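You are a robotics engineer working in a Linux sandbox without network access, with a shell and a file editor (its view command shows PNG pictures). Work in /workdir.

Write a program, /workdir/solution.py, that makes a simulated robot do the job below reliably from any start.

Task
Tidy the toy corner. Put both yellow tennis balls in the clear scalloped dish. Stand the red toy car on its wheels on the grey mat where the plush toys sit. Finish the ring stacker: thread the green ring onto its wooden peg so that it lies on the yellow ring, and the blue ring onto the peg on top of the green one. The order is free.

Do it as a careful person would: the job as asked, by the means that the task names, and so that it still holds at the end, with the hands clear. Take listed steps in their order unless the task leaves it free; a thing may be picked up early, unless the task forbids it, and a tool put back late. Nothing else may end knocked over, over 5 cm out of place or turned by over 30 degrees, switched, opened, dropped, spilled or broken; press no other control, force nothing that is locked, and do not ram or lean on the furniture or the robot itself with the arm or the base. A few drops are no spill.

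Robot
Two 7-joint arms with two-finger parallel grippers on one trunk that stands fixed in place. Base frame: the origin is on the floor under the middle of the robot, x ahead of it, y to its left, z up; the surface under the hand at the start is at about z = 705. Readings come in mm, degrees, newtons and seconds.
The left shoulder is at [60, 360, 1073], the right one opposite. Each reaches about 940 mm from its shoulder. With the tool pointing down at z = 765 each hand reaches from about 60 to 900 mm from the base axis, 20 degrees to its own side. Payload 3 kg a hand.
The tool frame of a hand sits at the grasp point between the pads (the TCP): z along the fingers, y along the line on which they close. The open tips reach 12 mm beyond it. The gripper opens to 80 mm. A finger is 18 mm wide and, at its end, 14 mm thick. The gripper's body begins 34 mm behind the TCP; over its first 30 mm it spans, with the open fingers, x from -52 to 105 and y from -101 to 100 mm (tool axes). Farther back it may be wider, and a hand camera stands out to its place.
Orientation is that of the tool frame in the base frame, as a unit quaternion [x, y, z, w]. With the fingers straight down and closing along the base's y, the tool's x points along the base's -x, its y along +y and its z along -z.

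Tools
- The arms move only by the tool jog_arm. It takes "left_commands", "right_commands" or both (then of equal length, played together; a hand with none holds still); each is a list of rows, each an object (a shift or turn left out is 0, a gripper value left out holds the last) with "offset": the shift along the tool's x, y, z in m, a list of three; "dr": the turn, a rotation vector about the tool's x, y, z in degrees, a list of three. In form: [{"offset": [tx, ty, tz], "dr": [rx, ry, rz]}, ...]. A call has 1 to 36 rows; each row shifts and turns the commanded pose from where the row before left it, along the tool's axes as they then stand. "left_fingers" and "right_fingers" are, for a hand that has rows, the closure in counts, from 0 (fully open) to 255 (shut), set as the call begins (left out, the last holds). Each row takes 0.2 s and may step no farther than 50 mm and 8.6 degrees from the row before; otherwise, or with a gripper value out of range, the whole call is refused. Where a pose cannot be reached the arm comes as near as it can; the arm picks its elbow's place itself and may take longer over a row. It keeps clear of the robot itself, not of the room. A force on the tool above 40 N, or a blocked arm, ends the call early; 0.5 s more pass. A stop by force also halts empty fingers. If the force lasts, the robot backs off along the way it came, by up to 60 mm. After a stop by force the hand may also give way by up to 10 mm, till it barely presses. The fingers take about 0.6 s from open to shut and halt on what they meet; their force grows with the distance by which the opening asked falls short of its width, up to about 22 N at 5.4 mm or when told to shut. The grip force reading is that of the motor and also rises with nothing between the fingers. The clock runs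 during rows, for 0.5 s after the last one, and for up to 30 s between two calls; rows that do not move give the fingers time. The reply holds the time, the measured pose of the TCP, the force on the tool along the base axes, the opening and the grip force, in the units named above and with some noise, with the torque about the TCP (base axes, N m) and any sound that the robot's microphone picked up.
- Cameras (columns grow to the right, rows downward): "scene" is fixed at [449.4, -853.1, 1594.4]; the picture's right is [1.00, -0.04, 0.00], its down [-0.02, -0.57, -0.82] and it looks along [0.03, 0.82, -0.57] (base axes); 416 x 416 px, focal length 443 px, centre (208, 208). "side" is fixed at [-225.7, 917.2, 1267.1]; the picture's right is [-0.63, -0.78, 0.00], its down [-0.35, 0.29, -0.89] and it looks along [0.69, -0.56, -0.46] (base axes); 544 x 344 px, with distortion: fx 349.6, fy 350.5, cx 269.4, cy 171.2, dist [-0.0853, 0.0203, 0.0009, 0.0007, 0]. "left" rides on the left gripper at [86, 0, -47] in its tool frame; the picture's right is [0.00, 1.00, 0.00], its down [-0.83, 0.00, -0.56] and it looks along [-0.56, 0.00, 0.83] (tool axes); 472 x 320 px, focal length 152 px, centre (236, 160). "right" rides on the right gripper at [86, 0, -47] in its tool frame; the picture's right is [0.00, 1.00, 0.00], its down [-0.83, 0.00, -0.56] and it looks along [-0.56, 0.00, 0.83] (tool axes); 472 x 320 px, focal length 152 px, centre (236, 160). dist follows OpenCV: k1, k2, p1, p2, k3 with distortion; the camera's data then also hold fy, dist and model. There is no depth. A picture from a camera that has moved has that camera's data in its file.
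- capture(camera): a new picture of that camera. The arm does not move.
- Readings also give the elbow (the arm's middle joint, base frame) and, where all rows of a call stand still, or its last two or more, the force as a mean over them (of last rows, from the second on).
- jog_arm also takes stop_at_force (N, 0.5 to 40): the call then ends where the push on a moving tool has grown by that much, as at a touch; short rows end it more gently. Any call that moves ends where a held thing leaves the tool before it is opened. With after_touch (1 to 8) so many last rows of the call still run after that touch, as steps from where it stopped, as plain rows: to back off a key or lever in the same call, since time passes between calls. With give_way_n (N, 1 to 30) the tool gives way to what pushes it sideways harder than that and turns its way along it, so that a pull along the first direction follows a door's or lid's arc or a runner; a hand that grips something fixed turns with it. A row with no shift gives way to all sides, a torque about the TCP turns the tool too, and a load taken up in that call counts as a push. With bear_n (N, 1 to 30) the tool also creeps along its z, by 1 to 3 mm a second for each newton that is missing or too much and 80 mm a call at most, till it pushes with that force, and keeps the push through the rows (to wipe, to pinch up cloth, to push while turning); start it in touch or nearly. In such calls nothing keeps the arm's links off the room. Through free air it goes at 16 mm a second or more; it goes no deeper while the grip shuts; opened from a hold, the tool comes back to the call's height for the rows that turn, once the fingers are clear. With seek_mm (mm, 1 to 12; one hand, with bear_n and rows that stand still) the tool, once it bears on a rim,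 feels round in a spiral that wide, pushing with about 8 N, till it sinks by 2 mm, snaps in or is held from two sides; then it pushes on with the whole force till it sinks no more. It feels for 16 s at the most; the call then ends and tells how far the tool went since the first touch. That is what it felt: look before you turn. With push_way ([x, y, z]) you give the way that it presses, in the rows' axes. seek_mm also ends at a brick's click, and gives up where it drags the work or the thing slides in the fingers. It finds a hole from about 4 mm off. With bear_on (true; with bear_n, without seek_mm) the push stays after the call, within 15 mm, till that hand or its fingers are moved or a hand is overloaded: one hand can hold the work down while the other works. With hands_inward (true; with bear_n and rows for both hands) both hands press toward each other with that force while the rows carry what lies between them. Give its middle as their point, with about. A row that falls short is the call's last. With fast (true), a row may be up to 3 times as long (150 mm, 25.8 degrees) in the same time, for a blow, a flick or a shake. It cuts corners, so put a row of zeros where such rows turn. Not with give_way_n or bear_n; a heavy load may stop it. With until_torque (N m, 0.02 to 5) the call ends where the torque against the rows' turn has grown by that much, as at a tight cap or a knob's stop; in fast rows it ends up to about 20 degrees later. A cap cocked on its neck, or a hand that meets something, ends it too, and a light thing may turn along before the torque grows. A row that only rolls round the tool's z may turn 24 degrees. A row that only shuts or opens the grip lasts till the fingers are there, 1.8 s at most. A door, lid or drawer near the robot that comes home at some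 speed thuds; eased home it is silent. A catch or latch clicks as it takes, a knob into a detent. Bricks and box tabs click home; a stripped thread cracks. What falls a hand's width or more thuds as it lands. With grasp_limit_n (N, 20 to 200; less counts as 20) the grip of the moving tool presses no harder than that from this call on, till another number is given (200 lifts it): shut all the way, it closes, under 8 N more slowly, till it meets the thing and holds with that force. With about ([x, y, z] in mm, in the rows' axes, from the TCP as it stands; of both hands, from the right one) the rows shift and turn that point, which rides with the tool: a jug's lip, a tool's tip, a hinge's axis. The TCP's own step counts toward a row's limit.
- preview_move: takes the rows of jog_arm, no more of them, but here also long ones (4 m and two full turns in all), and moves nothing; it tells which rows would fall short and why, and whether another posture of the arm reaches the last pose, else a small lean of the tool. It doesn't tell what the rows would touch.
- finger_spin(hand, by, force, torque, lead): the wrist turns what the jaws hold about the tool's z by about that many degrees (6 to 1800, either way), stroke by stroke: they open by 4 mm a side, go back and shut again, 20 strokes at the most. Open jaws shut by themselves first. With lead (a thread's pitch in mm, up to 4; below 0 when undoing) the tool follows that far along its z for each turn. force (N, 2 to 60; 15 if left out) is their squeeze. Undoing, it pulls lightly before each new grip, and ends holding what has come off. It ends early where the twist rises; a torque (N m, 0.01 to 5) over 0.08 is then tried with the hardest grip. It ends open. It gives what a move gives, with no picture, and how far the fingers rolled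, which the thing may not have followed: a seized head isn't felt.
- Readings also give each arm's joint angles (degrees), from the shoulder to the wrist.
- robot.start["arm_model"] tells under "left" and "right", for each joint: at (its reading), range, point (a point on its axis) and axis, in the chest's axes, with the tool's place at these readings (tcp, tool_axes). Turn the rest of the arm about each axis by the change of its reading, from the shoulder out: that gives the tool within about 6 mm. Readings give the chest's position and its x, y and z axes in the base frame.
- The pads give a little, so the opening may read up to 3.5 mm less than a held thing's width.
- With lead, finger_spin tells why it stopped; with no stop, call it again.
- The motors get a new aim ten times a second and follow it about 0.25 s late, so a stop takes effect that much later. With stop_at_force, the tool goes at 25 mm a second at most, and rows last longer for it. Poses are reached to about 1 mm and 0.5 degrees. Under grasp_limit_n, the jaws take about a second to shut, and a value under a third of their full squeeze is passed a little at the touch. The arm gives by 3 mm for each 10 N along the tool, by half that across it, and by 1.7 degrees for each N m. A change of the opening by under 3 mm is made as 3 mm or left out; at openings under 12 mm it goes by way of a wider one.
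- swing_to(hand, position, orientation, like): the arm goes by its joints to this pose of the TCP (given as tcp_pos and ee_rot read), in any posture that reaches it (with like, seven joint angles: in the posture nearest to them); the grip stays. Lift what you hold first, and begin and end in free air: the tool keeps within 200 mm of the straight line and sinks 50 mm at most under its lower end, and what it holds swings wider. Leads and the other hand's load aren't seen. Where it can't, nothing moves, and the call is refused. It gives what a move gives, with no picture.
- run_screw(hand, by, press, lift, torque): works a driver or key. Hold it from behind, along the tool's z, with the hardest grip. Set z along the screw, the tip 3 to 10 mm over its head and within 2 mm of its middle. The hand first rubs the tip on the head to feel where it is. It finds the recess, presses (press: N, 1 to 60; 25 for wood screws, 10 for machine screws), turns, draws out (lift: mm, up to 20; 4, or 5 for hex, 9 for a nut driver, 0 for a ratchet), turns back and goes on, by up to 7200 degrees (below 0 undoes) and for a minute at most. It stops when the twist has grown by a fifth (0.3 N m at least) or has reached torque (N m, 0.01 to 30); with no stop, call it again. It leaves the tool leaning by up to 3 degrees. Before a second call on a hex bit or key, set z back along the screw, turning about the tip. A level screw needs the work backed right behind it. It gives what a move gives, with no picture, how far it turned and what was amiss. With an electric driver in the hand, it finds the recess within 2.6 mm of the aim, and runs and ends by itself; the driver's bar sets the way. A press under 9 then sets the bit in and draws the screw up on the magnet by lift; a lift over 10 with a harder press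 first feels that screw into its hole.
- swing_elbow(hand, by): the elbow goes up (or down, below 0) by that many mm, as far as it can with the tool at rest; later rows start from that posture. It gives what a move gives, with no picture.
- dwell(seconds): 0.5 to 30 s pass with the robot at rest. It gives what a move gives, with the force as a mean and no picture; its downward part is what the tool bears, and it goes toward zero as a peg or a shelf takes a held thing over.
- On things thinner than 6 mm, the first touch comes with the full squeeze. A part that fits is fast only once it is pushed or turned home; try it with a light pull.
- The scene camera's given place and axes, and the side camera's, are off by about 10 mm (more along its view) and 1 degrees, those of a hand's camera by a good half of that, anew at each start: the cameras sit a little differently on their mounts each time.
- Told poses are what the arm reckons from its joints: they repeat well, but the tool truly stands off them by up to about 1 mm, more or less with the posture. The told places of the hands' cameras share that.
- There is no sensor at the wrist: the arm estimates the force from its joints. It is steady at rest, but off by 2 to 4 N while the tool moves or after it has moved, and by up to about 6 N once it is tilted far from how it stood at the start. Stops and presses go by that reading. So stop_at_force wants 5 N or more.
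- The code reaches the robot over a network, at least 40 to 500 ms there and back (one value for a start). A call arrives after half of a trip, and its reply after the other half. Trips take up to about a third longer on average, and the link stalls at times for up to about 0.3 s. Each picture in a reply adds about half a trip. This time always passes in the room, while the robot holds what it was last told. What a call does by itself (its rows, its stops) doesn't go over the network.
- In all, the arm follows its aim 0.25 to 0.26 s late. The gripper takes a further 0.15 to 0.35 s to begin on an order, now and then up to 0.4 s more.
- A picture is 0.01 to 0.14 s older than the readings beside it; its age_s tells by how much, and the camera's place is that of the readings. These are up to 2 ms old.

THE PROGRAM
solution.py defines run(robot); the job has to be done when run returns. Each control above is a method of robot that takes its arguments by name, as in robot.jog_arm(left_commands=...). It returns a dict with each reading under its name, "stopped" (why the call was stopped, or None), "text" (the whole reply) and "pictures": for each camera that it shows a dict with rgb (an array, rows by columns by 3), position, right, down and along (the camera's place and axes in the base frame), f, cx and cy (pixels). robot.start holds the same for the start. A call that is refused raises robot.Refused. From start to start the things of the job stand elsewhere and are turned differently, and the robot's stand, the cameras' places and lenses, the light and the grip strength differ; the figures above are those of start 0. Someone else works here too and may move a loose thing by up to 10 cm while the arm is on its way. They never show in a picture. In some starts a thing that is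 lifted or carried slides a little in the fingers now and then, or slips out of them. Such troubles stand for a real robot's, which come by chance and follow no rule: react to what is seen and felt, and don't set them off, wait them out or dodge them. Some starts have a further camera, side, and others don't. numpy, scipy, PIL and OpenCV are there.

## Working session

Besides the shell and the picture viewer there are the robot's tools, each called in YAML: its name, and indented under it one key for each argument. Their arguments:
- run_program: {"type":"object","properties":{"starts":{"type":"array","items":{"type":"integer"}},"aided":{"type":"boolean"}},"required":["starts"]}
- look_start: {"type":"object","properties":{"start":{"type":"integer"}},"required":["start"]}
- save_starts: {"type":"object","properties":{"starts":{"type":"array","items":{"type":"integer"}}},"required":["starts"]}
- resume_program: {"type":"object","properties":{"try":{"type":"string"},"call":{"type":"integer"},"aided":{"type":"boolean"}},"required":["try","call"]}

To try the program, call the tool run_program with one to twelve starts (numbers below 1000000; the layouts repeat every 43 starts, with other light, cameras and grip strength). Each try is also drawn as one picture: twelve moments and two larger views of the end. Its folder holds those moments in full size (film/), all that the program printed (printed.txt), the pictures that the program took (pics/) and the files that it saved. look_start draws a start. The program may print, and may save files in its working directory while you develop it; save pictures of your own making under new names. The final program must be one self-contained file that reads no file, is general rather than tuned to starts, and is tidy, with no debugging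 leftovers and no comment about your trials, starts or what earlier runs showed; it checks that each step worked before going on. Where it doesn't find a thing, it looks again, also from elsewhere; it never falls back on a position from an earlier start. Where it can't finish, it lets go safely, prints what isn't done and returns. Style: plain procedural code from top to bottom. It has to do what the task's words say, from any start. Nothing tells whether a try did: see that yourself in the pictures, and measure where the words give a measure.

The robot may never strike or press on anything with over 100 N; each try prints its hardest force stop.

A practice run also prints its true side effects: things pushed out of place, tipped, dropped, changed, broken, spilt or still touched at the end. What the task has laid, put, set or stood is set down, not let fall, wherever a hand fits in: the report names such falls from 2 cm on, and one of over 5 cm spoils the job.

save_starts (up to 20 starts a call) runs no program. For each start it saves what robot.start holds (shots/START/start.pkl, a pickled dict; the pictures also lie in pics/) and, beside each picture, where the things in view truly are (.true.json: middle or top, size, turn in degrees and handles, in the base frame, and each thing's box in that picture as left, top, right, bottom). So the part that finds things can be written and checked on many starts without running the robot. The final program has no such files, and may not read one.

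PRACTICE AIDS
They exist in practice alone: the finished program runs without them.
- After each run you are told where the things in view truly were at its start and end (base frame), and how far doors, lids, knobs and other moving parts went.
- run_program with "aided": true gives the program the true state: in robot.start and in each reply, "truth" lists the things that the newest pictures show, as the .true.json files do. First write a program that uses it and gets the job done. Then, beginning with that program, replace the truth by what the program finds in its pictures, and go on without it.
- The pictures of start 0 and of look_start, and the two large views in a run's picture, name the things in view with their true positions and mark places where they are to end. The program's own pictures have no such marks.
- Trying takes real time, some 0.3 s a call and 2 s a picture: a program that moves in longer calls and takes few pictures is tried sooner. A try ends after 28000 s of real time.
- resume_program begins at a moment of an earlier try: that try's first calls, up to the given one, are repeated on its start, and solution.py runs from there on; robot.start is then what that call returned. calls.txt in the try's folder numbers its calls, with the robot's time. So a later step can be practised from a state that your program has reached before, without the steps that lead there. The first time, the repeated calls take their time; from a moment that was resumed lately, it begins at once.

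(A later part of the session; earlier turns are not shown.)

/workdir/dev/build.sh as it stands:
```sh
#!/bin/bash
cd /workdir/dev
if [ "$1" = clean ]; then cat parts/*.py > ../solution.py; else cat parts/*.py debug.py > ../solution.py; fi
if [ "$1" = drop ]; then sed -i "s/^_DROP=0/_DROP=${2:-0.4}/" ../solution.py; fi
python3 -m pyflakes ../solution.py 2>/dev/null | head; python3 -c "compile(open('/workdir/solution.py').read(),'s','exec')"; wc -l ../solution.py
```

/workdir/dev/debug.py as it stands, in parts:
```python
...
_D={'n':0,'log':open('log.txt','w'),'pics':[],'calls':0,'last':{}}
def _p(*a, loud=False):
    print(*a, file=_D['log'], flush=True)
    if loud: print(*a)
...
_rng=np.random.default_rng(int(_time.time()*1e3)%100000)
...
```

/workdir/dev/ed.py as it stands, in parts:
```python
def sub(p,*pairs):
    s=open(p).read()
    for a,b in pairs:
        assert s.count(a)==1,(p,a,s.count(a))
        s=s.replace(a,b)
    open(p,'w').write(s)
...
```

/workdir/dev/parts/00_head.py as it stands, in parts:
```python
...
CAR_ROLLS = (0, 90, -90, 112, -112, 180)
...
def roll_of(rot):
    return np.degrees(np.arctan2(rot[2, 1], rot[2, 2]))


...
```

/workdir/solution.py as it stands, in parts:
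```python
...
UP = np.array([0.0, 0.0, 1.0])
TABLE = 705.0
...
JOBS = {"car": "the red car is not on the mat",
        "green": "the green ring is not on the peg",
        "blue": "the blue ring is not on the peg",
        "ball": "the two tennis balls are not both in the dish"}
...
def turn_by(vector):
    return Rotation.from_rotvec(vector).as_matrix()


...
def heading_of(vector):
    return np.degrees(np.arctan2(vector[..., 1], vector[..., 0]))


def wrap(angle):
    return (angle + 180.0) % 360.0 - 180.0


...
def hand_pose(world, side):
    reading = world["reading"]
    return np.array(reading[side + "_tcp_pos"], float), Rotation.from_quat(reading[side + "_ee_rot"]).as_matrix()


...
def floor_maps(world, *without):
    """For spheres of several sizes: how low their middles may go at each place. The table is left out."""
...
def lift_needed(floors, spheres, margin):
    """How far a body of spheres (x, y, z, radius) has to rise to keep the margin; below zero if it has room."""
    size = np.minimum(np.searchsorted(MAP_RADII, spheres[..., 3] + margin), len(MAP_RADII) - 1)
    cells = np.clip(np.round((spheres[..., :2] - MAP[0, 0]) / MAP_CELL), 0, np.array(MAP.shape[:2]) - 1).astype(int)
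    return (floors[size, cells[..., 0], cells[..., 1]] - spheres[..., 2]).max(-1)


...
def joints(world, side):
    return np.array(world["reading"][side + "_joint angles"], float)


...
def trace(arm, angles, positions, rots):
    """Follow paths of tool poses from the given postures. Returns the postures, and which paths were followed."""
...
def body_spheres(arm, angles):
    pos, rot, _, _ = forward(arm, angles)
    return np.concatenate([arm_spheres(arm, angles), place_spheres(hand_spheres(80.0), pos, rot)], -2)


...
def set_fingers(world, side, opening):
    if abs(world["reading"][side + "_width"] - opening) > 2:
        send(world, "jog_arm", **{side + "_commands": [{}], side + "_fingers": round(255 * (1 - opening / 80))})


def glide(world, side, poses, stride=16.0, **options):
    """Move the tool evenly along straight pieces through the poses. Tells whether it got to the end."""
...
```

```bash
cd /workdir/dev; cat parts/50_move.py parts/60_jobs.py
```

```text
# ---------------------------------------------------------------- moving

def send(world, tool, **arguments):
    """Make a call and keep its readings. Returns why it ended early, or None."""
    robot, load = world["robot"], world["load"]
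    try:
        world["reading"] = getattr(robot, tool)(**arguments)
    except robot.Refused as refusal:
        return str(refusal) or "refused"
    stopped = world["reading"]["stopped"]
    if stopped and "left the tool" in stopped:
        world["reading"] = robot.dwell(seconds=0.8)
    if load is not None:
        pos, rot = hand_pose(world, load["side"])
        load["thing"].update(pos=pos + rot @ load["pos"], rot=rot @ load["rot"])
    return stopped


def set_fingers(world, side, opening):
    if abs(world["reading"][side + "_width"] - opening) > 2:
        send(world, "jog_arm", **{side + "_commands": [{}], side + "_fingers": round(255 * (1 - opening / 80))})


def glide(world, side, poses, stride=16.0, **options):
    """Move the tool evenly along straight pieces through the poses. Tells whether it got to the end."""
    positions, rots = map(np.array, zip(hand_pose(world, side), *poses))
    turns = np.degrees(Rotation.from_matrix(rots[:-1].swapaxes(1, 2) @ rots[1:]).magnitude())
    shifts = np.linalg.norm(np.diff(positions, axis=0), axis=1)
    times = np.r_[0, np.cumsum(np.maximum(shifts / stride, turns / 5) + 1e-4)]
    ticks = np.linspace(0, times[-1], int(times[-1]) + 2)[1:]
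    positions = np.column_stack([np.interp(ticks, times, axis) for axis in positions.T])
    points = list(zip(positions, Slerp(times, Rotation.from_matrix(rots))(ticks).as_matrix()))
    while points:
        part, points = [hand_pose(world, side)] + points[:36], points[36:]
        rows = [{"offset": ((end - start) @ before / 1000).tolist(),
                 "dr": Rotation.from_matrix(before.T @ after).as_rotvec(degrees=True).tolist()}
                for (start, before), (end, after) in zip(part, part[1:])]
        stopped = send(world, "jog_arm", **{side + "_commands": rows}, **options)
        pos, rot = hand_pose(world, side)
        if stopped or np.linalg.norm(pos - part[-1][0]) > 6 or angle_between(rot, part[-1][1]) > 3:
            return False
    return True


def back_away(world, side, rise=HOVER):
    """Draw the fingers back along themselves, then lift the hand."""
    pos, rot = hand_pose(world, side)
    back = pos - ENTRY * rot[:, 2]
    return glide(world, side, [(back, rot), (back + rise * UP, rot)])


def plan_route(world, side, goal):
    """Postures that lead the empty hand to the goal, clear of the room and of the other arm."""
    arm, dice, start, count = world["arms"][side], world["dice"], joints(world, side), 240
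    ends = np.array([start, goal])
    pos, rot, _, _ = forward(arm, ends)
    raised = solve_joints(arm, np.column_stack([pos[:, :2], np.maximum(pos[:, 2], TABLE + 290)]), rot, ends, 12)[0]
    inner = np.where(dice.random((count, 1, 1)) < 0.5, ends, raised)
    middle = inner.mean(1) + dice.normal(0, 1, (count, 7)) * dice.choice((0, 10, 25, 45), (count, 1))
    middle = np.clip(middle, arm["range"][0] + 15, arm["range"][1] - 15)
    routes = np.stack([np.tile(start, (count, 1)), inner[:, 0], middle, inner[:, 1], np.tile(goal, (count, 1))], 1)
    moves = np.diff(routes, axis=1)
    postures = routes[:, :-1, None] + np.linspace(0.1, 1, 10)[:, None] * moves[:, :, None]
    spheres, floors = body_spheres(arm, postures), floor_maps(world)
    height = (spheres[..., 2] - spheres[..., 3]).min(-1) - TABLE
    gap = least_gap(spheres, body_spheres(world["arms"][OTHER[side]], joints(world, OTHER[side])))
    risk = sum(weight * ((lift_needed(floors, spheres, margin) > 0) | (height < margin + 15) | (gap < margin))
               for margin, weight in ((6, 400), (25, 8), (50, 2)))
    lengths = np.linalg.norm(moves, axis=2)
    costs = ((1 + risk.mean(2)) * lengths).sum(1)
    best = costs.argmin()
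    if (risk[best] * (lengths[best] > 1)[:, None] >= 400).sum() > 2:
        return None
    straight = np.allclose(routes[best, 2], inner[best].mean(0))
    return [posture for index, posture in enumerate(routes[best]) if not (straight and index == 2)]


def travel(world, side, goal):
    """Swing the arm to a posture, in legs that are short enough to stay on the planned way."""
    route = plan_route(world, side, goal)
    if route is None:
        return False
    for start, end in zip(route, route[1:]):
        legs = int(np.ceil(np.abs(end - start).max() / 65 - 0.01))
        for leg in range(legs):
            angles = start + (end - start) * (leg + 1) / legs
            pos, rot, _, _ = forward(world["arms"][side], angles)
            stopped = send(world, "swing_to", hand=side, position=pos.tolist(),
                           orientation=Rotation.from_matrix(rot).as_quat().tolist(), like=angles.tolist())
            if stopped or np.abs(joints(world, side) - angles).max() > 50:
                return False
    return True


def choose_rest_postures(world):
    """Each arm waits high up in front of its own shoulder, with hand and elbow clear of the wall."""
    left = world["arms"]["left"]["points"][0, 1] if world["corner"] is None else world["corner"][1] + LEFT_WALL - 150
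    for side, y in (("left", min(480.0, left)), ("right", -500.0)):
        arm = world["arms"][side]
        _, angles = find_postures(arm, np.array([[360.0, y, TABLE + 390]]), hand_rotation(180.0, 0.0)[None])
        arm["rest"] = angles[np.abs(angles[:, [2, 4, 6]]).sum(1).argmin()]
        world["arms"][OTHER[side]]["neighbour"] = body_spheres(arm, arm["rest"])


def park(world, side):
    arm = world["arms"][side]
    if np.linalg.norm(hand_pose(world, side)[0] - forward(arm, arm["rest"])[0]) < 40:
        return True
    return travel(world, side, arm["rest"]) or travel(world, side, arm["rest"])


# ---------------------------------------------------------------- looking

def see_ring(world, view):
    """Measure where the held ring sits in the fingers."""
    load = world["load"]
    ring, (pos, rot) = load["thing"], hand_pose(world, load["side"])
    fits = [fit_outline(world, view, ring["kind"], ring["pos"] + rot @ slide, ring["rot"], (8.0, 8.0, 8.0))
            for slide in grid((0, -8, 8), [0], (0, -8, 8)).reshape(-1, 3)]
    fit = max(filter(None, fits), key=lambda fit: fit["quality"], default=None)
    if fit is not None and fit["quality"] > 0.5:
        load["pos"], ring["pos"] = (fit["pos"] - pos) @ rot, fit["pos"]


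def look(world, camera):
    view = make_view(world, camera, world["robot"].capture(camera=camera)["pictures"][camera])
    if world["load"] is not None:
        thing = world["load"]["thing"]
        if camera == world["load"]["side"] and thing["kind"] in RING_SEAT:
            see_ring(world, view)
        held = silhouette(world, view, sum(SHAPES[thing["kind"]], []), thing["pos"], thing["rot"])
        view["hidden"] |= ndimage.binary_dilation(held, iterations=6)
    study(world, view)
    return view


def look_at(world, spot, sides=HANDS, heading=None, distance=330.0):
    """Bring a hand's camera over a spot of the table and take a picture."""
    headings, leans, slants = grid(np.arange(0, 360, 30), (34, 12), (0, 1)).reshape(-1, 3).T
    rot, floors, choices = hand_rotation(headings, leans), floor_maps(world), []
    wish = world["dice"].uniform(0, 360) if heading is None else heading
    for side in sides:
        arm = world["arms"][side]
        inward = (arm["points"][0] - spot) * (1, 1, 0) / apart(arm["points"][0], spot)
        pos = np.r_[spot[:2], TABLE + distance] + 150 * slants[:, None] * inward - rot @ (86, 0, -47)
        index, angles = find_postures(arm, pos, rot)
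        costs = strain(arm, floors, angles) + 3 * slants[index] + np.abs(wrap(headings[index] - wish)) / 25
        costs += np.abs(angles - joints(world, side)).max(1) / 100
        costs += np.where(lift_needed(floors, body_spheres(arm, angles), 35) > 0, np.inf, 0)
        choices += [(cost, side, posture) for cost, posture in zip(costs, angles) if np.isfinite(cost)]
    for _, side, posture in sorted(choices, key=lambda choice: choice[0])[:2]:
        if park(world, OTHER[side]) and travel(world, side, posture):
            return look(world, side)
    return None


def survey(world):
    """Look over the table with both hands, from several headings, which also calibrates their cameras."""
    pictures = world["robot"].start["pictures"]
    for camera in sorted(pictures, key=lambda camera: camera not in HANDS):
        study(world, make_view(world, camera, pictures[camera]))
    for side, stops in (("right", ((500, -500, 270), (650, -380, 180), (480, -260, 90))),
                        ("left", ((500, -250, 270), (660, -30, 180), (480, 150, 90)))):
        for x, y, heading in stops:
            choose_rest_postures(world)
            y += 200 if world["corner"] is None else world["corner"][1]
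            look_at(world, np.array([x, min(y, 120) if side == "right" else max(y, -120), TABLE]), [side], heading)
    choose_rest_postures(world)


def search(world, kind, count=1):
    """Look over the whole table, nearest to the last mishap first, till enough things of the kind are known."""
    spots = grid((330, 560, 790), np.arange(-750, 900, 240), [TABLE]).reshape(-1, 3)
    spots = spots[on_table(world, spots)]
    spots = spots[np.argsort(apart(spots, world["mishap"]))]
    for spot in [world["mishap"], *spots[:14]]:
        if sum(track["kind"] == kind for track in world["tracks"]) >= count:
            return True
        look_at(world, spot)
        look(world, "scene")
    return False


def note_mishap(world, thing):
    """A thing has slipped or is missing. If it is the car, it may from now on be lying on a side or on its roof."""
    world["mishap"] = thing["pos"]
    if thing["kind"] == "car":
        world["rolls"] = CAR_ROLLS


def forget(world, thing):
    world["tracks"] = [track for track in world["tracks"] if track is not thing]
    note_mishap(world, thing)
    rank_tracks(world)


def check_on(world, thing):
    """Look at the thing from near by, twice if need be. If it isn't there, forget it."""
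    for distance in (270.0, 340.0):
        if not thing["checked"]:
            look_at(world, thing["pos"], distance=distance)
    if not thing["checked"]:
        forget(world, thing)


# ---------------------------------------------------------------- handling

def approach(world, thing):
    """Bring a hand over the thing, planning anew after each look till the plan fits where the hand is."""
    looked = None
    for haste in (0.01, 0.08, 0.08, 0.08):
        plan = plan_pick(world, thing, haste)
        if plan is None:
            look_at(world, thing["pos"])
            return None
        side, hover = plan["side"], plan["option"]["hover"]
        pos, rot, _, _ = forward(world["arms"][side], hover)
        near = np.abs(joints(world, side) - hover).max() < 35 and apart(pos, hand_pose(world, side)[0]) < 40
        if looked == side and near:
            return plan if glide(world, side, [(pos, rot)]) else None
        set_fingers(world, side, 80)
        if not (park(world, OTHER[side]) and travel(world, side, hover)):
            continue
        if look(world, side) is not thing["view"]:
            thing["checked"] = False
            return None
        looked = side
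    return None


def grasp(world, thing, plan):
    """Come down to the thing, look once more, and close the fingers on it. Tells whether it is held."""
    side, option = plan["side"], plan["option"]
    grip = option["grip"]
    set_fingers(world, side, grip["opening"])
    arrived = glide(world, side, [(option["pos"] - ENTRY * option["rot"][:, 2], option["rot"])], 5.0, stop_at_force=8)
    seen = arrived and look(world, side) is thing["view"]
    pos, rot = grip_pose(thing, grip)
    if not seen or np.linalg.norm(pos - option["pos"]) > 12 or angle_between(rot, option["rot"]) > 12:
        glide(world, side, [forward(world["arms"][side], option["hover"])[:2]])
        return False
    glide(world, side, [(pos - 0.8 * ENTRY * rot[:, 2], rot), (pos, rot)], 5.0, stop_at_force=6)
    if np.linalg.norm(hand_pose(world, side)[0] - pos) < 4:
        set_fingers(world, side, 0)
        if grip["widths"][0] < world["reading"][side + "_width"] < grip["widths"][1]:
            tcp, tool = hand_pose(world, side)
            thing["rot"] = thing["rot"] @ turn_z(grip["skew"])
            world["load"] = {"side": side, "thing": thing, "grip": grip,
                             "pos": (pos - tcp) @ tool * (1, 0, 1) - thing["rot"] @ grip["offset"] @ rot,
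                             "rot": rot.T @ thing["rot"]}
            return True
    set_fingers(world, side, grip["opening"])
    back_away(world, side)
    thing["checked"] = False
    return False


def holding(world):
    load = world["load"]
    return world["reading"][load["side"] + "_width"] > load["grip"]["widths"][0] - 6


def carry(world, use, wish):
    """Bring the held thing over its target and look at both. Returns the place to lower it to, or None."""
    load = world["load"]
    side, thing, place, paused = load["side"], load["thing"], None, False
    for _ in range(7):
        floors = floor_maps(world, thing)
        target = final_target(world, thing, floors) if use == "place" else spare_target(world, thing, floors, use, wish)
        if place is not None:
            costs = target["costs"] + np.linalg.norm(target["places"] - place, axis=1) / 2
            nearest = target["places"][costs.argmin()]
            if apart(nearest, place) < 20:
                return nearest
        pos, rot = hand_pose(world, side)
        spheres = np.vstack([place_spheres(hand_spheres(load["grip"]["opening"]), pos, rot),
                             place_spheres(load_spheres(thing["kind"]), thing["pos"], thing["rot"])])
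        option = {"angles": joints(world, side), "cost": 0.0, "pos": pos, "rot": rot, "spheres": spheres,
                  "axis": thing["rot"][:, 0]}
        plan = choose_plan(thing, [plan_carry(world, side, thing, [option], target, floors) for _ in range(2)])
        if plan is None:
            return None
        far = [pose for pose in plan["path"] if apart(pose[0], plan["path"][-1][0]) > 170]
        pause = use == "place" and len(far) > 8 and not paused
        arrived = glide(world, side, far if pause else plan["path"], 8.0 if use == "drag" else 16.0)
        if not holding(world):
            return None
        if use == "drag":
            return thing["pos"]
        paused = paused or pause
        look(world, "scene" if pause else side)
        place = plan["place"] if arrived and not pause else None
    return None


def centre_over(world, place):
    side, thing = world["load"]["side"], world["load"]["thing"]
    pos, rot = hand_pose(world, side)
    if apart(place, thing["pos"]) > 1.0 and holding(world):
        glide(world, side, [(pos + (place - thing["pos"]) * (1, 1, 0), rot)], 12.0)


def lower(world, place):
    """Centre the held thing over the place and lower it till it bears there. If it doesn't, lift it again."""
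    side, thing = world["load"]["side"], world["load"]["thing"]
    is_ring, is_soft = thing["kind"] in RING_SEAT, thing["kind"] == "ball"
    centre_over(world, place)
    if is_ring and holding(world):
        look(world, side)
        centre_over(world, place)
    pos, rot = hand_pose(world, side)
    bottom = pos + place - (0 if is_soft else 14) * UP - thing["pos"]
    for allowance in (5, 18 if is_ring else 24):
        if not holding(world) or (glide(world, side, [(bottom, rot)], 4.0, stop_at_force=5.5) and not is_soft):
            break
        if holding(world) and thing["pos"][2] < place[2] + allowance:
            return True
    if holding(world):
        glide(world, side, [(pos, rot)], 10.0)
    return False


def let_go(world, rest=None):
    """Open the fingers, take the hand away and look at what has become of the thing."""
    load = world["load"]
    side, thing, dropped = load["side"], load["thing"], not holding(world)
    world["load"] = None
    rest = float(rest_height(world, thing["kind"], thing["pos"])) if rest is None else rest
    anchor_anew(world, thing, np.r_[thing["pos"][:2], rest], rest)
    heading = heading_of(thing["rot"][:, 0]) if thing["kind"] == "car" else 0.0
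    thing.update(rot=turn_z(heading), checked=False, close=None)
    set_fingers(world, side, load["grip"]["opening"])
    back_away(world, side)
    if dropped:
        note_mishap(world, thing)
        send(world, "dwell", seconds=2.0)
    look(world, side)


def move_thing(world, thing):
    """Take the thing and put it where it belongs, or on the way there. Failing that, set it down elsewhere."""
    plan = approach(world, thing)
    if plan is None or not grasp(world, thing, plan):
        return
    thing["shifts"] = 0 if plan["use"] in ("place", "roll") else thing["shifts"] + 1
    if plan["use"] == "roll":
        glide(world, plan["side"], list(zip(*rolling_way(thing, plan["option"]["grip"]))), 4.0, stop_at_force=14)
        return let_go(world)
    for attempt in range(3 if plan["use"] == "drag" else 6):
        use, wish = (plan["use"], plan["wish"]) if attempt < 3 else ("shift", thing["pos"])
        place = carry(world, use, wish)
        if place is not None and (use == "drag" or lower(world, place)):
            return let_go(world, RING_SEAT.get(thing["kind"]) if use == "place" else None)
        if not holding(world):
            return let_go(world)
    pos, rot = hand_pose(world, plan["side"])
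    glide(world, plan["side"], [(np.r_[pos[:2], TABLE + 10], rot)], 4.0, stop_at_force=5.5)
    let_go(world)


# ---------------------------------------------------------------- the job

def in_place(world, thing):
    kind = thing["kind"]
    if kind == "ball":
        return in_dish(world, thing)
    if kind == "car":
        on_mat = world["corner"] is not None and (thing["pos"] - world["corner"])[:2].min() > 80
        return on_mat and not has_fallen(thing)
    stacker = world["things"].get("stacker")
    seated = abs(thing["pos"][2] - RING_SEAT[kind]) < 8
    return seated and stacker is not None and apart(thing["pos"], stacker["pos"]) < 15


def things_of(world, kind):
    return world["balls"] if kind == "ball" else [world["things"][kind]] if kind in world["things"] else []


def is_done(world, kind):
    """Whether the things of a kind have been seen where they belong. A seated blue ring hides the green one."""
    if kind == "green" and any(in_place(world, ring) for ring in things_of(world, "blue")):
        return True
    things = things_of(world, kind)
    return len(things) == 1 + (kind == "ball") and all(thing["checked"] and in_place(world, thing) for thing in things)


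def work_on(world, kind):
    """Take the next step of one part of the job: find what is missing, check what is unsure, or move a thing."""
    home = {"car": "mat", "ball": "dish"}.get(kind, "stacker")
    if not search(world, home):
        return
    things = [thing for thing in things_of(world, kind) if not (thing["checked"] and in_place(world, thing))]
    if not things:
        search(world, kind, 1 + (kind == "ball"))
    elif not things[0]["checked"]:
        check_on(world, things[0])
    elif home != "mat" and not world["things"][home]["checked"]:
        check_on(world, world["things"][home])
    else:
        move_thing(world, things[world["dice"].integers(len(things))])


def make_world(robot):
    start = robot.start
    return {"robot": robot, "reading": start, "arms": {side: make_arm(start, side) for side in HANDS}, "load": None,
            "mounts": {camera: np.zeros(6) for camera in start["pictures"]}, "wood": {}, "anchors": [], "sightings": [],
            "tracks": [], "things": {}, "balls": [], "corner": None, "mishap": np.array([560.0, 0.0, TABLE]),
            "views": [], "free votes": np.zeros(VOXELS.shape[:-1], int), "full votes": np.zeros(VOXELS.shape[:-1], int),
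            "rolls": CAR_ROLLS[:1], "dice": np.random.default_rng(0)}


def run(robot):
    """Work through the parts of the job, setting aside one that stalls; then look at everything once more."""
    world = make_world(robot)
    survey(world)
    steps, reviewed = dict.fromkeys(JOBS, 0), False
    while True:
        waiting = [kind for kind in JOBS if not is_done(world, kind) and steps[kind] < 16
                   and (kind != "blue" or is_done(world, "green"))]
        if waiting:
            kind = min(waiting, key=lambda kind: steps[kind] // 4)
            steps[kind] += 1
            work_on(world, kind)
        elif not reviewed:
            reviewed = True
            for thing in real_things(world):
                thing["checked"] = False
        else:
            break
    for side in HANDS:
        park(world, side)
    for kind, complaint in JOBS.items():
        if not is_done(world, kind):
            print("Not done:", complaint)
```

```bash
cd /workdir/dev; cat debug.py; echo ------; cat ed.py; echo -----; cat t_lying.py; echo -----; cat t_lying2.py; echo -----; cat t_rolls.py; echo ----; cat t_rolls2.py; echo -----; cat t_right2.py; echo ----; head -c 1500 /tmp/resume_tail.py
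```

```text
# ================================================================ DEBUG (practice only)
import time as _time, pickle as _pickle
np.set_printoptions(suppress=True, precision=1, linewidth=200)
_NM={'ball':'tennis ball','green':'green stacking ring','blue':'blue stacking ring','car':'toy car','stacker':'ring stacker','dish':'clear scalloped dish'}
_D={'n':0,'log':open('log.txt','w'),'pics':[],'calls':0,'last':{}}
def _p(*a, loud=False):
    print(*a, file=_D['log'], flush=True)
    if loud: print(*a)
_send0=send
_DROP=0
_rng=np.random.default_rng(int(_time.time()*1e3)%100000)
def _send(world, tool, **a):
    l=world['load']
    if _DROP and l is not None and tool=='jog_arm' and l['grip']['use']!='drag' and l['side']+'_fingers' not in a:
        key=l['side']+'_commands'; rows=a.get(key,[]); k=l['thing']['kind']
        if len(rows)>4 and _D.setdefault('drops',{}).get(k,0)<1+(k=='ball') and _rng.random()<_DROP:
            _D['drops'][k]=_D['drops'].get(k,0)+1; n=int(_rng.integers(1,len(rows)-2))
            r=_send0(world,tool,**dict(a,**{key:rows[:n]}))
            if r: return r
            _p('t%.0f DROP'%world['reading']['t'],k,l['thing']['pos'].round(),loud=True)
            wd=min(80,(70 if k=='ball' else world['reading'][l['side']+'_width'])+7)
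            _send0(world,tool,**{key:rows[n:n+3],l['side']+'_fingers':round(255*(1-wd/80))})
            _send0(world,tool,**{key:[{}],l['side']+'_fingers':255})
            return 'by as much as was asked'
    return _send0(world,tool,**a)
def send(world, tool, **a):
    r=_send(world, tool, **a); R=world['reading']; _D['calls']+=1
    side=a.get('hand') or ('left' if 'left_commands' in a else 'right')
    _p('  #%d t%.0f'%(_D['calls'],R['t']),tool,side[0],len(a.get(side+'_commands',[])) or '',a.get(side+'_fingers',''),'p',np.array(R[side+'_tcp_pos']),'q',np.round(R[side+'_joint angles']).astype(int).tolist(),
       ('dq %.0f'%np.abs(np.array(a['like'])-R[side+'_joint angles']).max()) if 'like' in a else '','F',R[side+'_force'],'w',R[side+'_width'],(r or '')[:150],R.get('heard') or '')
    if r and 'by as much as was asked' not in r: _p('t%.0f STOP'%R['t'],tool,(world['load']['thing']['kind']+' z%.0f'%(world['load']['thing']['pos'][2]-705)) if world['load'] else '',r.split('): ')[-1][:50],loud=True)
    return r
def _truth(T,t):
    L=[u for u in T if u['name']==_NM.get(t['kind']) and 'centre' in u]
    return min(L,key=lambda u:np.linalg.norm(np.array(u['centre'])-t['pos']),default=None)
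_note=note_fits
def note_fits(world,view,kind,fits):
    view.setdefault('fits',[]).extend((kind,f) for f in fits)
    return _note(world,view,kind,fits)
_see=see_ring
def see_ring(world,view):
    l=world['load']; p0,r0=l['pos'].copy(),l['rot'].copy(); _see(world,view)
    _p('    load',l['thing']['kind'],'was',p0,'now',l['pos'],'' if np.abs(p0-l['pos']).max()>0 else 'NOFIT')
class _Robot:
    def __init__(s,r): s.r=r
    def __getattr__(s,k): return getattr(s.r,k)
    def capture(s,camera):
        r=s.r.capture(camera=camera); _D['calls']+=1; _D['n']+=1; _D['truth']=r.get('truth',[]); _D['pic']=r['pictures'][camera]; return r
_look=look
def look(world,camera):
    v=_look(world,camera); T=_D['truth']; out=[]
    for t in world['tracks']:
        if t['view'] is v or is_held(world,t):
            u=_truth(T,t); f=[f for k,f in v.get('fits',[]) if k==t['kind'] and apart(f['pos'],t['pos'])<50]
            real=any(t is x for x in real_things(world)) or t is world['things'].get('mat')
            s='%s%s'%(t['kind'][:2],'' if real else '?')+('H' if is_held(world,t) else '')+('(q%.2f d%.0f)'%(f[0]['quality'],f[0]['distance']) if f else '')
            if u is not None:
                s+=str((t['pos']-u['centre'])[:3 if is_held(world,t) else 2])
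                if t['kind']=='car': s+='y%.0f'%(wrap(2*(heading_of(t['rot'][:,0])-u['yaw']))/2)
                if u.get('tilt',0)>2 and t['kind']!='ball': s+='tilt%d'%u['tilt']
            else: s+='@'+str(t['pos'].round())
            out.append(s)
    _p(' #%d look'%_D['calls'],_D['n'],camera,' '.join(out))
    for u in T:
        if 'centre' in u and u['name']!='tennis ball' and 'wheels' not in u['name']:
            o=_D['last'].get(u['name']); _D['last'][u['name']]=u['centre']
            if o is not None and np.linalg.norm(np.array(o)-u['centre'])>2.5: _p('      moved',u['name'],o,'->',u['centre'])
    _D['pics'].append((camera,_D['pic'],{k:x for k,x in world['reading'].items() if k not in('pictures','text','truth')},T,{k:x.copy() for k,x in world['mounts'].items()},world['corner'],
        None if world['load'] is None else dict(world['load'],thing={k:world['load']['thing'][k] for k in('kind','pos','rot')})))
    return v
def _wrap(name,show,loud=False):
    f=globals()[name]
    def g(*a,**k):
        t=_time.process_time(); r=f(*a,**k); s=show(a,r)
        if s: _p('t%.0f'%a[0]['reading']['t'],name,s,'(%.1fs)'%(_time.process_time()-t),loud=loud and (loud is True or loud(r)))
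        return r
    globals()[name]=g
_wrap('plan_pick',lambda a,r:'%s@%s '%(a[1]['kind'],a[1]['pos'].round())+('NONE' if r is None else '%s %s c%.1f head %.0f lean %.0f -> %s'%(r['side'],r['use'],r['cost'],heading_of(r['option']['rot'][:,0]),np.degrees(np.arccos(min(1,-r['option']['rot'][2,2]))),r['place'].round())),lambda r:r is None)
_wrap('plan_route',lambda a,r:'NONE' if r is None else '',True)
_wrap('approach',lambda a,r:a[1]['kind']+' FAILED' if r is None else '',True)
_wrap('grasp',lambda a,r:'%s %s %s %s'%(a[1]['kind'],a[2]['side'],a[2]['use'],r),lambda r:not r)
_wrap('carry',lambda a,r:'%s %s'%(a[1],r),lambda r:r is None)
_wrap('lower',lambda a,r:'%s z %.1f'%(r,a[0]['load']['thing']['pos'][2]-a[1][2]),lambda r:not r)
_wrap('glide',lambda a,r:'' if r else 'short by %s'%(hand_pose(a[0],a[1])[0]-a[2][-1][0]))
_wrap('check_on',lambda a,r:'%s %s'%(a[1]['kind'],a[1]['checked']))
_wrap('forget',lambda a,r:'%s@%s'%(a[1]['kind'],a[1]['pos'].round()),True)
_wrap('survey',lambda a,r:' '.join('%s %s %s'%(c,m[:3],np.degrees(m[3:]).round(2)) for c,m in a[0]['mounts'].items())+' corner %s'%a[0]['corner'])
_make=make_world
def make_world(robot):
    _D['world']=_make(robot); return _D['world']
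_run=run
def run(robot):
    try: _run(_Robot(robot))
    finally:
        w=_D['world']; _p('end t%.0f pics %d cpu %.0f'%(w['reading']['t'],_D['n'],_time.process_time()),loud=True)
        _p(' '.join('%s %s %s'%(c,m[:3],np.degrees(m[3:]).round(2)) for c,m in w['mounts'].items()))
        _pickle.dump(_D['pics'],open('pics.pkl','wb')); np.save('heights.npy',height_map(w,()).astype(np.int16))
------
def sub(p,*pairs):
    s=open(p).read()
    for a,b in pairs:
        assert s.count(a)==1,(p,a,s.count(a))
        s=s.replace(a,b)
    open(p,'w').write(s)
def cut(p,a,b,new):
    s=open(p).read(); i=s.index(a); j=s.index(b,i) if b else len(s); open(p,'w').write(s[:i]+new+s[j:])
-----
from lib import *
import json,sys,time,glob
from mont import save,up,gam,label
import mont
from replay import overlay
np.set_printoptions(suppress=True,linewidth=170,precision=1)
d='/workdir/runs/031_start100/pics/'
w=dict(mounts={c:np.zeros(6) for c in ('left','right','scene','side')},corner=np.array([662.,-15,705]),wood={},things={},load=None,tracks=[],anchors=[],sightings=[],views=[],balls=[],rolls=CAR_ROLLS)
ims=[]
for n in sys.argv[1:]:
    cam=n.split('_')[1]; p=json.load(open(d+n+'.json')); p['rgb']=cv2.imread(d+n+'.png')[...,::-1]
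    if cam in HANDS:
        C=np.column_stack([p['right'],p['down'],p['along']]); M=np.array([[0,1,0],[-.83,0,-.56],[-.56,0,.83]]).T
        R=Rotation.from_matrix(C@M.T)
        w['reading']={cam+'_tcp_pos':np.array(p['position'])-R.apply([86,0,-47]),cam+'_ee_rot':R.as_quat(),cam+'_width':80.}
    v=make_view(w,cam,p); t=time.time(); F=find_car(w,v); im=up(gam(p['rgb']),1.4).copy()
    print(n,'%.1fs'%(time.time()-t),[(f['pos'].round().tolist(),round(heading_of(f['rot'][:,0])),round(roll_of(f['rot'])),'q%.2f m%.2f'%(f['quality'],f['match'])) for f in F])
    for f in F[:1]: overlay(w,v,'car',f['pos'],f['rot'],1.4,im=im)
    ims.append(label(im,n))
save('a',mont.grid(ims[:6],2))
-----
from lib import *
import json,sys,time,glob
from mont import save,up,gam,label
import mont
from replay import overlay
np.set_printoptions(suppress=True,linewidth=170,precision=1)
d='/workdir/runs/031_start100/pics/'
w=dict(mounts={c:np.zeros(6) for c in ('left','right','scene','side')},corner=np.array([662.,-15,705]),wood={},things={},load=None,tracks=[],anchors=[],sightings=[],views=[],balls=[],rolls=CAR_ROLLS)
ims=[]
_ic=is_car
def is_car(w,v,f):
    r=_ic(w,v,f); print("  is_car",r,f["pos"].round(),round(heading_of(f["rot"][:,0])),round(roll_of(f["rot"])),"q%.2f m%.2f"%(f["quality"],f["match"])); return r
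_fo=fit_outline
def fit_outline(w,v,k,p,r,**a):
    f=_fo(w,v,k,p,r,**a)
    if f is not None and apart(f["pos"],np.array([810,-363]))<90: print("      try",p,round(heading_of(r[:,0])),round(roll_of(r)),"->",f["pos"],round(heading_of(f["rot"][:,0])),"q%.2f m%.2f"%(f["quality"],match_scores(w,v,k,f["pos"][None],f["rot"])[0]))
    return f
import lib; lib.is_car=is_car; lib.fit_outline=fit_outline
for n in sys.argv[1:]:
    cam=n.split('_')[1]; p=json.load(open(d+n+'.json')); p['rgb']=cv2.imread(d+n+'.png')[...,::-1]
    if cam in HANDS:
        C=np.column_stack([p['right'],p['down'],p['along']]); M=np.array([[0,1,0],[-.83,0,-.56],[-.56,0,.83]]).T
        R=Rotation.from_matrix(C@M.T)
        w['reading']={cam+'_tcp_pos':np.array(p['position'])-R.apply([86,0,-47]),cam+'_ee_rot':R.as_quat(),cam+'_width':80.}
    v=make_view(w,cam,p); t=time.time(); F=find_shapes(w,v,'car',-90); im=up(gam(p['rgb']),1.4).copy()
    print(n,'%.1fs'%(time.time()-t),[(f['pos'].round().tolist(),round(heading_of(f['rot'][:,0])),round(roll_of(f['rot'])),'q%.2f m%.2f'%(f['quality'],f['match'])) for f in F])
    for f in F[:1]: overlay(w,v,'car',f['pos'],f['rot'],1.4,im=im)
    ims.append(label(im,n))
save('a',mont.grid(ims[:6],2))
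for h in (135,150,165,-30):
    P=grid(np.arange(792,830,6),np.arange(-384,-340,6),[736]); print(h); print((match_scores(w,v,'car',P.reshape(-1,3),turn_z(float(h))@turn_x(-90.)).reshape(P.shape[:2])*100).round())
-----
# per recorded hand picture: best score per roll at the true car, and false finds
from replay import *
import glob,time,collections,lib
t0=time.time(); out=[]
for run in sorted(glob.glob('/workdir/runs/'+sys.argv[1])):
    name=run.split('/')[-1]
    try: P=load(name)
    except Exception: continue
    for i,(c,p,r,T,m,corner,l) in enumerate(P):
        U=[u for u in T if u['name']=='toy car']
        if c not in HANDS or l is not None or not T: continue
        if not U and i%4: continue
        w,v,T,l=world_of(P,i)
        u=U[0] if U else None
        d=np.linalg.norm(np.array(u['centre'])-v['told_pos']) if U else 9999
        if d>480 and i%4: continue
        fits=[dict(f,roll=roll) for roll in CAR_ROLLS for f in find_shapes(w,v,'car',roll) if f['quality']>=0.45 and f['match']>0.4 and abs(f['pos'][2]-f['rest'])<6+0.02*f['distance']]
        vis=u is not None and sample(v['hidden'],project(w,v,np.array(u['centre'])+30*np.column_stack([circle(8),np.zeros(8)])),1.0).max()==0
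        out.append((name,i+1,u,d,vis,fits))
pickle.dump(out,open(sys.argv[2],'wb')); print(len(out),time.time()-t0)
----
import pickle,sys,collections
from lib import *
O=pickle.load(open(sys.argv[1],'rb')); S=collections.Counter(); gaps=[]
for name,i,u,d,vis,fits in O:
    fits=sorted([f for f in fits if f['quality']>=0.6],key=lambda f:-f['quality']-f['match'])
    at=[f for f in fits if u is not None and apart(f['pos'],np.array(u['centre']))<45]
    if u is not None and vis and d<400:
        if not at: S['miss']+=1; print('miss',name,i,'d%.0f'%d)
        elif at[0]['roll']!=0: S['wrong']+=1; print('wrong',name,i,'d%.0f'%d,[(f['roll'],round(f['quality'],2),round(f['match'],2)) for f in at])
        else:
            S['ok']+=1; o=[f for f in at if f['roll']]
            if o: gaps.append(at[0]['quality']+at[0]['match']-o[0]['quality']-o[0]['match'])
    for f in fits:
        if f['distance']<600 and not any(f is g for g in at): S['false%d'%f['roll']]+=1; print('false',name,i,f['pos'].round(),f['roll'],'q%.2f m%.2f d%.0f'%(f['quality'],f['match'],f['distance']))
print(S,np.sort(gaps).round(2)[:30])
-----
from t_plan import *
rng=np.random.default_rng(int(sys.argv[1]))
for n in map(int,sys.argv[2:]):
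    w=true_world(n); choose_rest_postures(w); th=w['things']['car']; p0=th['pos'].copy(); line=[]; t0=time.time()
    for roll in (90,-90,112,180):
        th.update(pos=p0+(*rng.uniform(-30,30,2),0),rot=turn_z(rng.uniform(0,360))@turn_x(float(roll)),shifts=0); th.pop('aim',None); out='r%d:'%roll
        for k in range(6):
            p=plan_pick(w,th,0.01)
            if p is None: out+='NONE'; break
            out+='%s%s%.0f '%(p['side'][0].upper(),p['use'][0],p['cost']); g=p['option']['grip']
            if p['use']=='roll':
                r=roll_of(th['rot']); th['pos']=(p['path'][-1][0]-p['path'][-1][1]@g['rot'].T@g['offset'])*(1,1,0)+736*UP
                if abs(r)<150: break
                th['rot']=turn_z(heading_of(th['rot'][:,0]))@turn_x(-90*np.sign(g['roll'])); th['shifts']=0
            else:
                e=np.sign(g['offset'][0]); ax=th['rot'][:,0]*e; free=th['pos']-36*ax; r=roll_of(th['rot'])
                for q,_ in p['path']:
                    ax=(q-free)*(1,1,0); ax/=np.linalg.norm(ax); free=q-72*ax
                R=turn_z(heading_of(ax*e))@turn_x(r); th.update(rot=R,pos=(q-R@g['offset'])*(1,1,0)+736*UP); th['shifts']+=1
        else: out+='STUCK'
        line.append(out)
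    print(n,p0[:2],'%.0fs'%(time.time()-t0),' | '.join(line),flush=True)
----

_EXTRA={'arm_model': {'left': {'at': [5.46, -2.52, 7.3, 122.87, 0.49, 59.64, 12.64], 'range': [[-164.0, 164.0], [-99.0, 99.0], [-164.0, 164.0], [6.0, 174.0], [-164.0, 164.0], [-33.0, 179.0], [-209.0, 119.0]], 'point': [[60.0, 360.0, 0.0], [60.0, 360.0, 0.0], [46.2, 361.3, 315.7], [126.5, 343.1, 319.3], [490.5, 261.4, 196.3], [490.5, 261.4, 196.3], [576.4, 242.2, 89.3]], 'axis': [[0.0, 0.0, -1.0], [0.0951, 0.9955, 0.0], [0.0438, -0.0042, -0.999], [0.2208, 0.9753, 0.0056], [-0.8421, 0.1877, 0.5056], [0.2166, 0.9763, -0.0017], [0.0005, 0.0017, 1.0]], 'slides': [False, False, False, False, False, False, False], 'tcp': [576.3, 242.0, -10.7], 'tool_axes': [[-1.0, -0.0023, 0.0005], [-0.0023, 1.0, -0.0017], [-0.0005, -0.0017, -1.0]]}, 'right': {'at': [0.93, -8.39, 0.29, 138.68, 0.06, 49.72, 1.23], 'range': [[-164.0, 164.0], [-99.0, 99.0], [-164.0, 164.0], [6.0, 174.0], [-164.0, 164.0], [-33.0, 179.0], [-209.0, 119.0]], 'point': [[60.0, -360.0, 0.0], [60.0, -360.0, 0.0], [13.9, -360.7, 312.6], [95.5, -359.0, 324.7], [441.7, -351.7, 139.3], [441.7, -351.7, 139.3], [529.6, -349.9, 32.3]], 'axis': [[0.0, 0.0, 1.0], [-0.0163, 0.9999, 0.0], [-0.1459, -0.0024, 0.9893], [-0.0214, 0.9998, -0.0007], [0.7626, 0.0158, -0.6466], [-0.0207, 0.9998, 0.0], [-0.0002, 0.0, -1.0]], 'slides': [False, False, False, False, False, False, False], 'tcp': [529.6, -349.9, -67.7], 'tool_axes': [[-1.0, 0.0007, 0.0002], [0.0007, 1.0, 0.0], [-0.0002, 0.0, -1.0]]}}, 'chest position': [0.1, -0.1, 1073.0]}
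_run1=run
```

```bash
cd /workdir/dev; cat lib.py; echo ----; cat replay.py; echo ----; cat mont.py; echo; cat /tmp/resume_tail.py | tail -n +4 | cut -c1-300; cat t_plan.py | head -40; nproc; free -g
```

```text
import glob
src=''.join(open(f).read() for f in sorted(glob.glob('/workdir/dev/parts/*.py')))
exec(compile(src,'solution','exec'))
----
from lib import *
import pickle,sys,mont
from mont import save,up,gam,label
np.set_printoptions(suppress=True,linewidth=170,precision=1)
NM={'ball':'tennis ball','green':'green stacking ring','blue':'blue stacking ring','car':'toy car','stacker':'ring stacker','dish':'clear scalloped dish'}
def load(run): return pickle.load(open(f'/workdir/runs/{run}/pics.pkl','rb'))
def world_of(P,i):
    c,p,r,T,m,corner,l=P[i]
    w=dict(mounts=P[-1][4],corner=corner,wood={},things={},reading=r,load=l,tracks=[],anchors=[],sightings=[],views=[],balls=[])
    for j in range(min(i,8)):
        if P[j][0]==c: w['reading']=P[j][2]; make_view(w,c,P[j][1])
    w['reading']=r
    return w,make_view(w,c,p),T,l
def overlay(w,v,kind,pos,rot,s=2,col=(255,255,0),im=None):
    if im is None: im=up(gam(np.clip(v['rgb'],0,255).astype(np.uint8)),s).copy()
    for x,y in (outline(w,v,kind,pos,rot)[1]+0.5)*s: cv2.circle(im,(int(x),int(y)),1,col,-1)
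    return im
def true_pose(T,kind,near):
    u=min((u for u in T if u['name']==NM[kind]),key=lambda u:np.linalg.norm(np.array(u['centre'])-near),default=None)
    if u is None: return None
    p=np.array(u['centre'],float)
    if kind=='stacker': p[2]=TABLE+43
    return p,turn_z(u['yaw'] if kind=='car' else 0.)
----
import sys, cv2, numpy as np, pickle
def up(im,s): return cv2.resize(im,None,fx=s,fy=s,interpolation=cv2.INTER_CUBIC)
def grid(ims,n):
    h=max(i.shape[0] for i in ims); w=max(i.shape[1] for i in ims)
    rows=(len(ims)+n-1)//n
    G=np.zeros((rows*h,n*w,3),np.uint8)
    for k,i in enumerate(ims):
        G[k//n*h:k//n*h+i.shape[0],k%n*w:k%n*w+i.shape[1]]=i
    return G
def save(name,rgb): cv2.imwrite('/workdir/view/'+name+'.png',rgb[...,::-1])
def label(im,t):
    im=np.ascontiguousarray(im); cv2.putText(im,str(t),(4,16),cv2.FONT_HERSHEY_SIMPLEX,0.55,(255,255,0),1,cv2.LINE_AA); return im
def gam(im,g=0.7): return (255*(im/255.)**g).astype(np.uint8)
def start(n): return pickle.load(open(f'/workdir/shots/{n}/start.pkl','rb'))
import json,glob
def truth(n):
    T={}
    for f in sorted(glob.glob(f'/workdir/shots/{n}/pics/000_*.true.json')):
        for t in json.load(open(f))['things']:
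            L=T.setdefault(t['name'],[])
            key=t.get('centre',t.get('top'))
            if not any(u.get('centre',u.get('top'))==key for u in L): L.append(t)
    return T

class _R2:
    def __init__(s,r):
        s.r=r; st=dict(_EXTRA); st.update({k:v for k,v in r.dwell(seconds=0.5).items()})
        st['pictures']={c:r.capture(camera=c)['pictures'][c] for c in ('scene','right','left','side')}
        s.start=st
    def __getattr__(s,k): return getattr(s.r,k)
def run(robot): _run1(_R2(robot))
from lib import *
from mont import start,truth,pickle
import time,sys
np.set_printoptions(suppress=True,linewidth=170,precision=2)
NM={'ball':'tennis ball','green':'green stacking ring','blue':'blue stacking ring','car':'toy car','stacker':'ring stacker','dish':'clear scalloped dish'}
def true_world(n):
    s=start(n); T=truth(n); corner=np.array(T['grey top'][0]['top'])-[203,224,0.]
    w=dict(mounts={c:np.zeros(6) for c in s['pictures']},corner=corner,wood={},things={},reading=s,tracks=[],anchors=[],sightings=[],views=[],balls=[],load=None,
           arms={h:make_arm(s,h) for h in HANDS},dice=np.random.default_rng(0))
    w['free votes']=np.zeros(VOXELS.shape[:-1],int); w['full votes']=np.zeros(VOXELS.shape[:-1],int)
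    for k,nm in NM.items():
        for t in T[nm]:
            th=dict(kind=k,pos=np.array([*t['centre'][:2],TABLE+MIDDLE_HEIGHT[k]]),rot=turn_z(t['yaw'] if k=='car' else 0.),shifts=0)
            w['things'][k]=th
            if k=='ball': w['balls'].append(th)
    for nm,L in T.items():
        for t in L:
            if nm not in NM.values() and 'size' in t and 'centre' in t and 'stacking' not in nm:
                c=np.array(t['centre']); loc=(VOXELS-c)@turn_z(t['yaw'])
                w['full votes'][(np.abs(loc)<np.array(t['size'])/2+2).all(-1)]=9
    return w
if __name__=='__main__':
  for n in map(int,sys.argv[1:]):
    w=true_world(n); out=[]; t0=time.time()
    for th in [w['things'][k] for k in ('car','green','blue')]+w['balls']:
        for tr in range(4):
            p=plan_pick(w,th,0.01)
            if p is None: out.append(th['kind']+' NONE'); break
            o=p['option']; zs=np.array([q[0][2] for q in p['path']])-o['pos'][2]
            turn=wrap(heading_of(p['path'][-1][1][:,0])-heading_of(o['rot'][:,0]))
            out.append('%s:%s %s%s c%.0f L%.0f t%.0f z%.0f'%(th['kind'][:2],p['side'][0],p['use']+('S%d_'%o['grip']['skew'] if o['grip']['skew'] else ''),'' if p['use']=='place' else '%.0f'%apart(p['place'],th['pos']),p['cost'],np.degrees(np.arccos(-o['rot'][2,2])),turn,zs.max()))
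            th['pos']=p['place']; th['rot']=turn_z(turn+o['grip']['skew'])@th['rot'] if th['kind']=='car' else th['rot']
            if p['use']=='place': break
            th['shifts']+=1
    print(n,'%.0fs'%(time.time()-t0),' | '.join(out),flush=True)
2
               total        used        free      shared  buff/cache   available
Mem:               3           0           3           0           0           3
Swap:              0           0           0
```

```bash
cd /workdir/dev; python3 - <<'E'
from ed import *
sub('debug.py',("def _wrap(name,show,loud=False):","""_TOPPLE=0
_carry0=carry
def carry(world,use,wish):
    l=world['load']
    if _TOPPLE and l['thing']['kind']=='car' and use!='drag' and not _D.get('toppled'):
        _D['toppled']=1; s=l['side']; pos,rot=hand_pose(world,s); ax=l['thing']['rot'][:,0]
        to=(np.array([560,0,0])-pos)*(1,1,0); to*=min(1,_rng.uniform(0,120)/np.linalg.norm(to))
        for sg in _rng.permutation([-1,1]):
            a=sg*_rng.uniform(50,68); R=turn_by(np.radians(a)*ax)@rot; q=pos+to+78*UP
            ang,ok=trace(world['arms'][s],joints(world,s)[None],np.array([[q]*4]),np.array([[turn_by(np.radians(a*k)*ax)@rot for k in (0,.33,.66,1)]]))
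            sp=body_spheres(world['arms'][s],ang[0])
            if ok[0] and lift_needed(floor_maps(world,l['thing']),sp,3).max()<0 and (sp[...,2]-sp[...,3]).min()>TABLE+3: break
        else:
            _p('no topple possible',loud=True); _D['toppled']=0; return _carry0(world,use,wish)
        glide(world,s,[(pos+78*UP,rot),(q,rot),(q,R)])
        _p('t%.0f TOPPLE %.0f at'%(world['reading']['t'],a),q.round(),loud=True)
        set_fingers(world,s,80); keep=l['thing']['pos'].copy(); glide(world,s,[(q+30*UP,R),(q+40*UP,rot)]); set_fingers(world,s,0)
        return None
    return _carry0(world,use,wish)
if _TOPPLE==2: JOBS={'car':JOBS['car']}
def _wrap(name,show,loud=False):"""),
("if t['kind']=='car': s+='y%.0f'%(wrap(2*(heading_of(t['rot'][:,0])-u['yaw']))/2)","if t['kind']=='car': s+='y%.0f r%.0f'%(wrap(2*(heading_of(t['rot'][:,0])-u['yaw']))/2,roll_of(t['rot']))"),
("_wrap('grasp',lambda a,r:'%s %s %s %s'%(a[1]['kind'],a[2]['side'],a[2]['use'],r),lambda r:not r)","_wrap('grasp',lambda a,r:'%s %s %s %s'%(a[1]['kind'],a[2]['side'],a[2]['use'],r),lambda r:not r or _TOPPLE)"))
sub('build.sh',("python3 -m pyflakes","""if [ "$1" = topple ]; then sed -i "s/^_TOPPLE=0/_TOPPLE=${2:-2}/" ../solution.py; fi
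python3 -m pyflakes"""))
sub('replay.py',("views=[],balls=[])","views=[],balls=[],rolls=CAR_ROLLS)"))
E
./build.sh topple 2; awk 'length>120' parts/*.py
```

```text
1709 ../solution.py
                  roll=flank * (rest + short - abs(roll)), cost=short / 6) for end, flank, short, lean, facing in choices]
```

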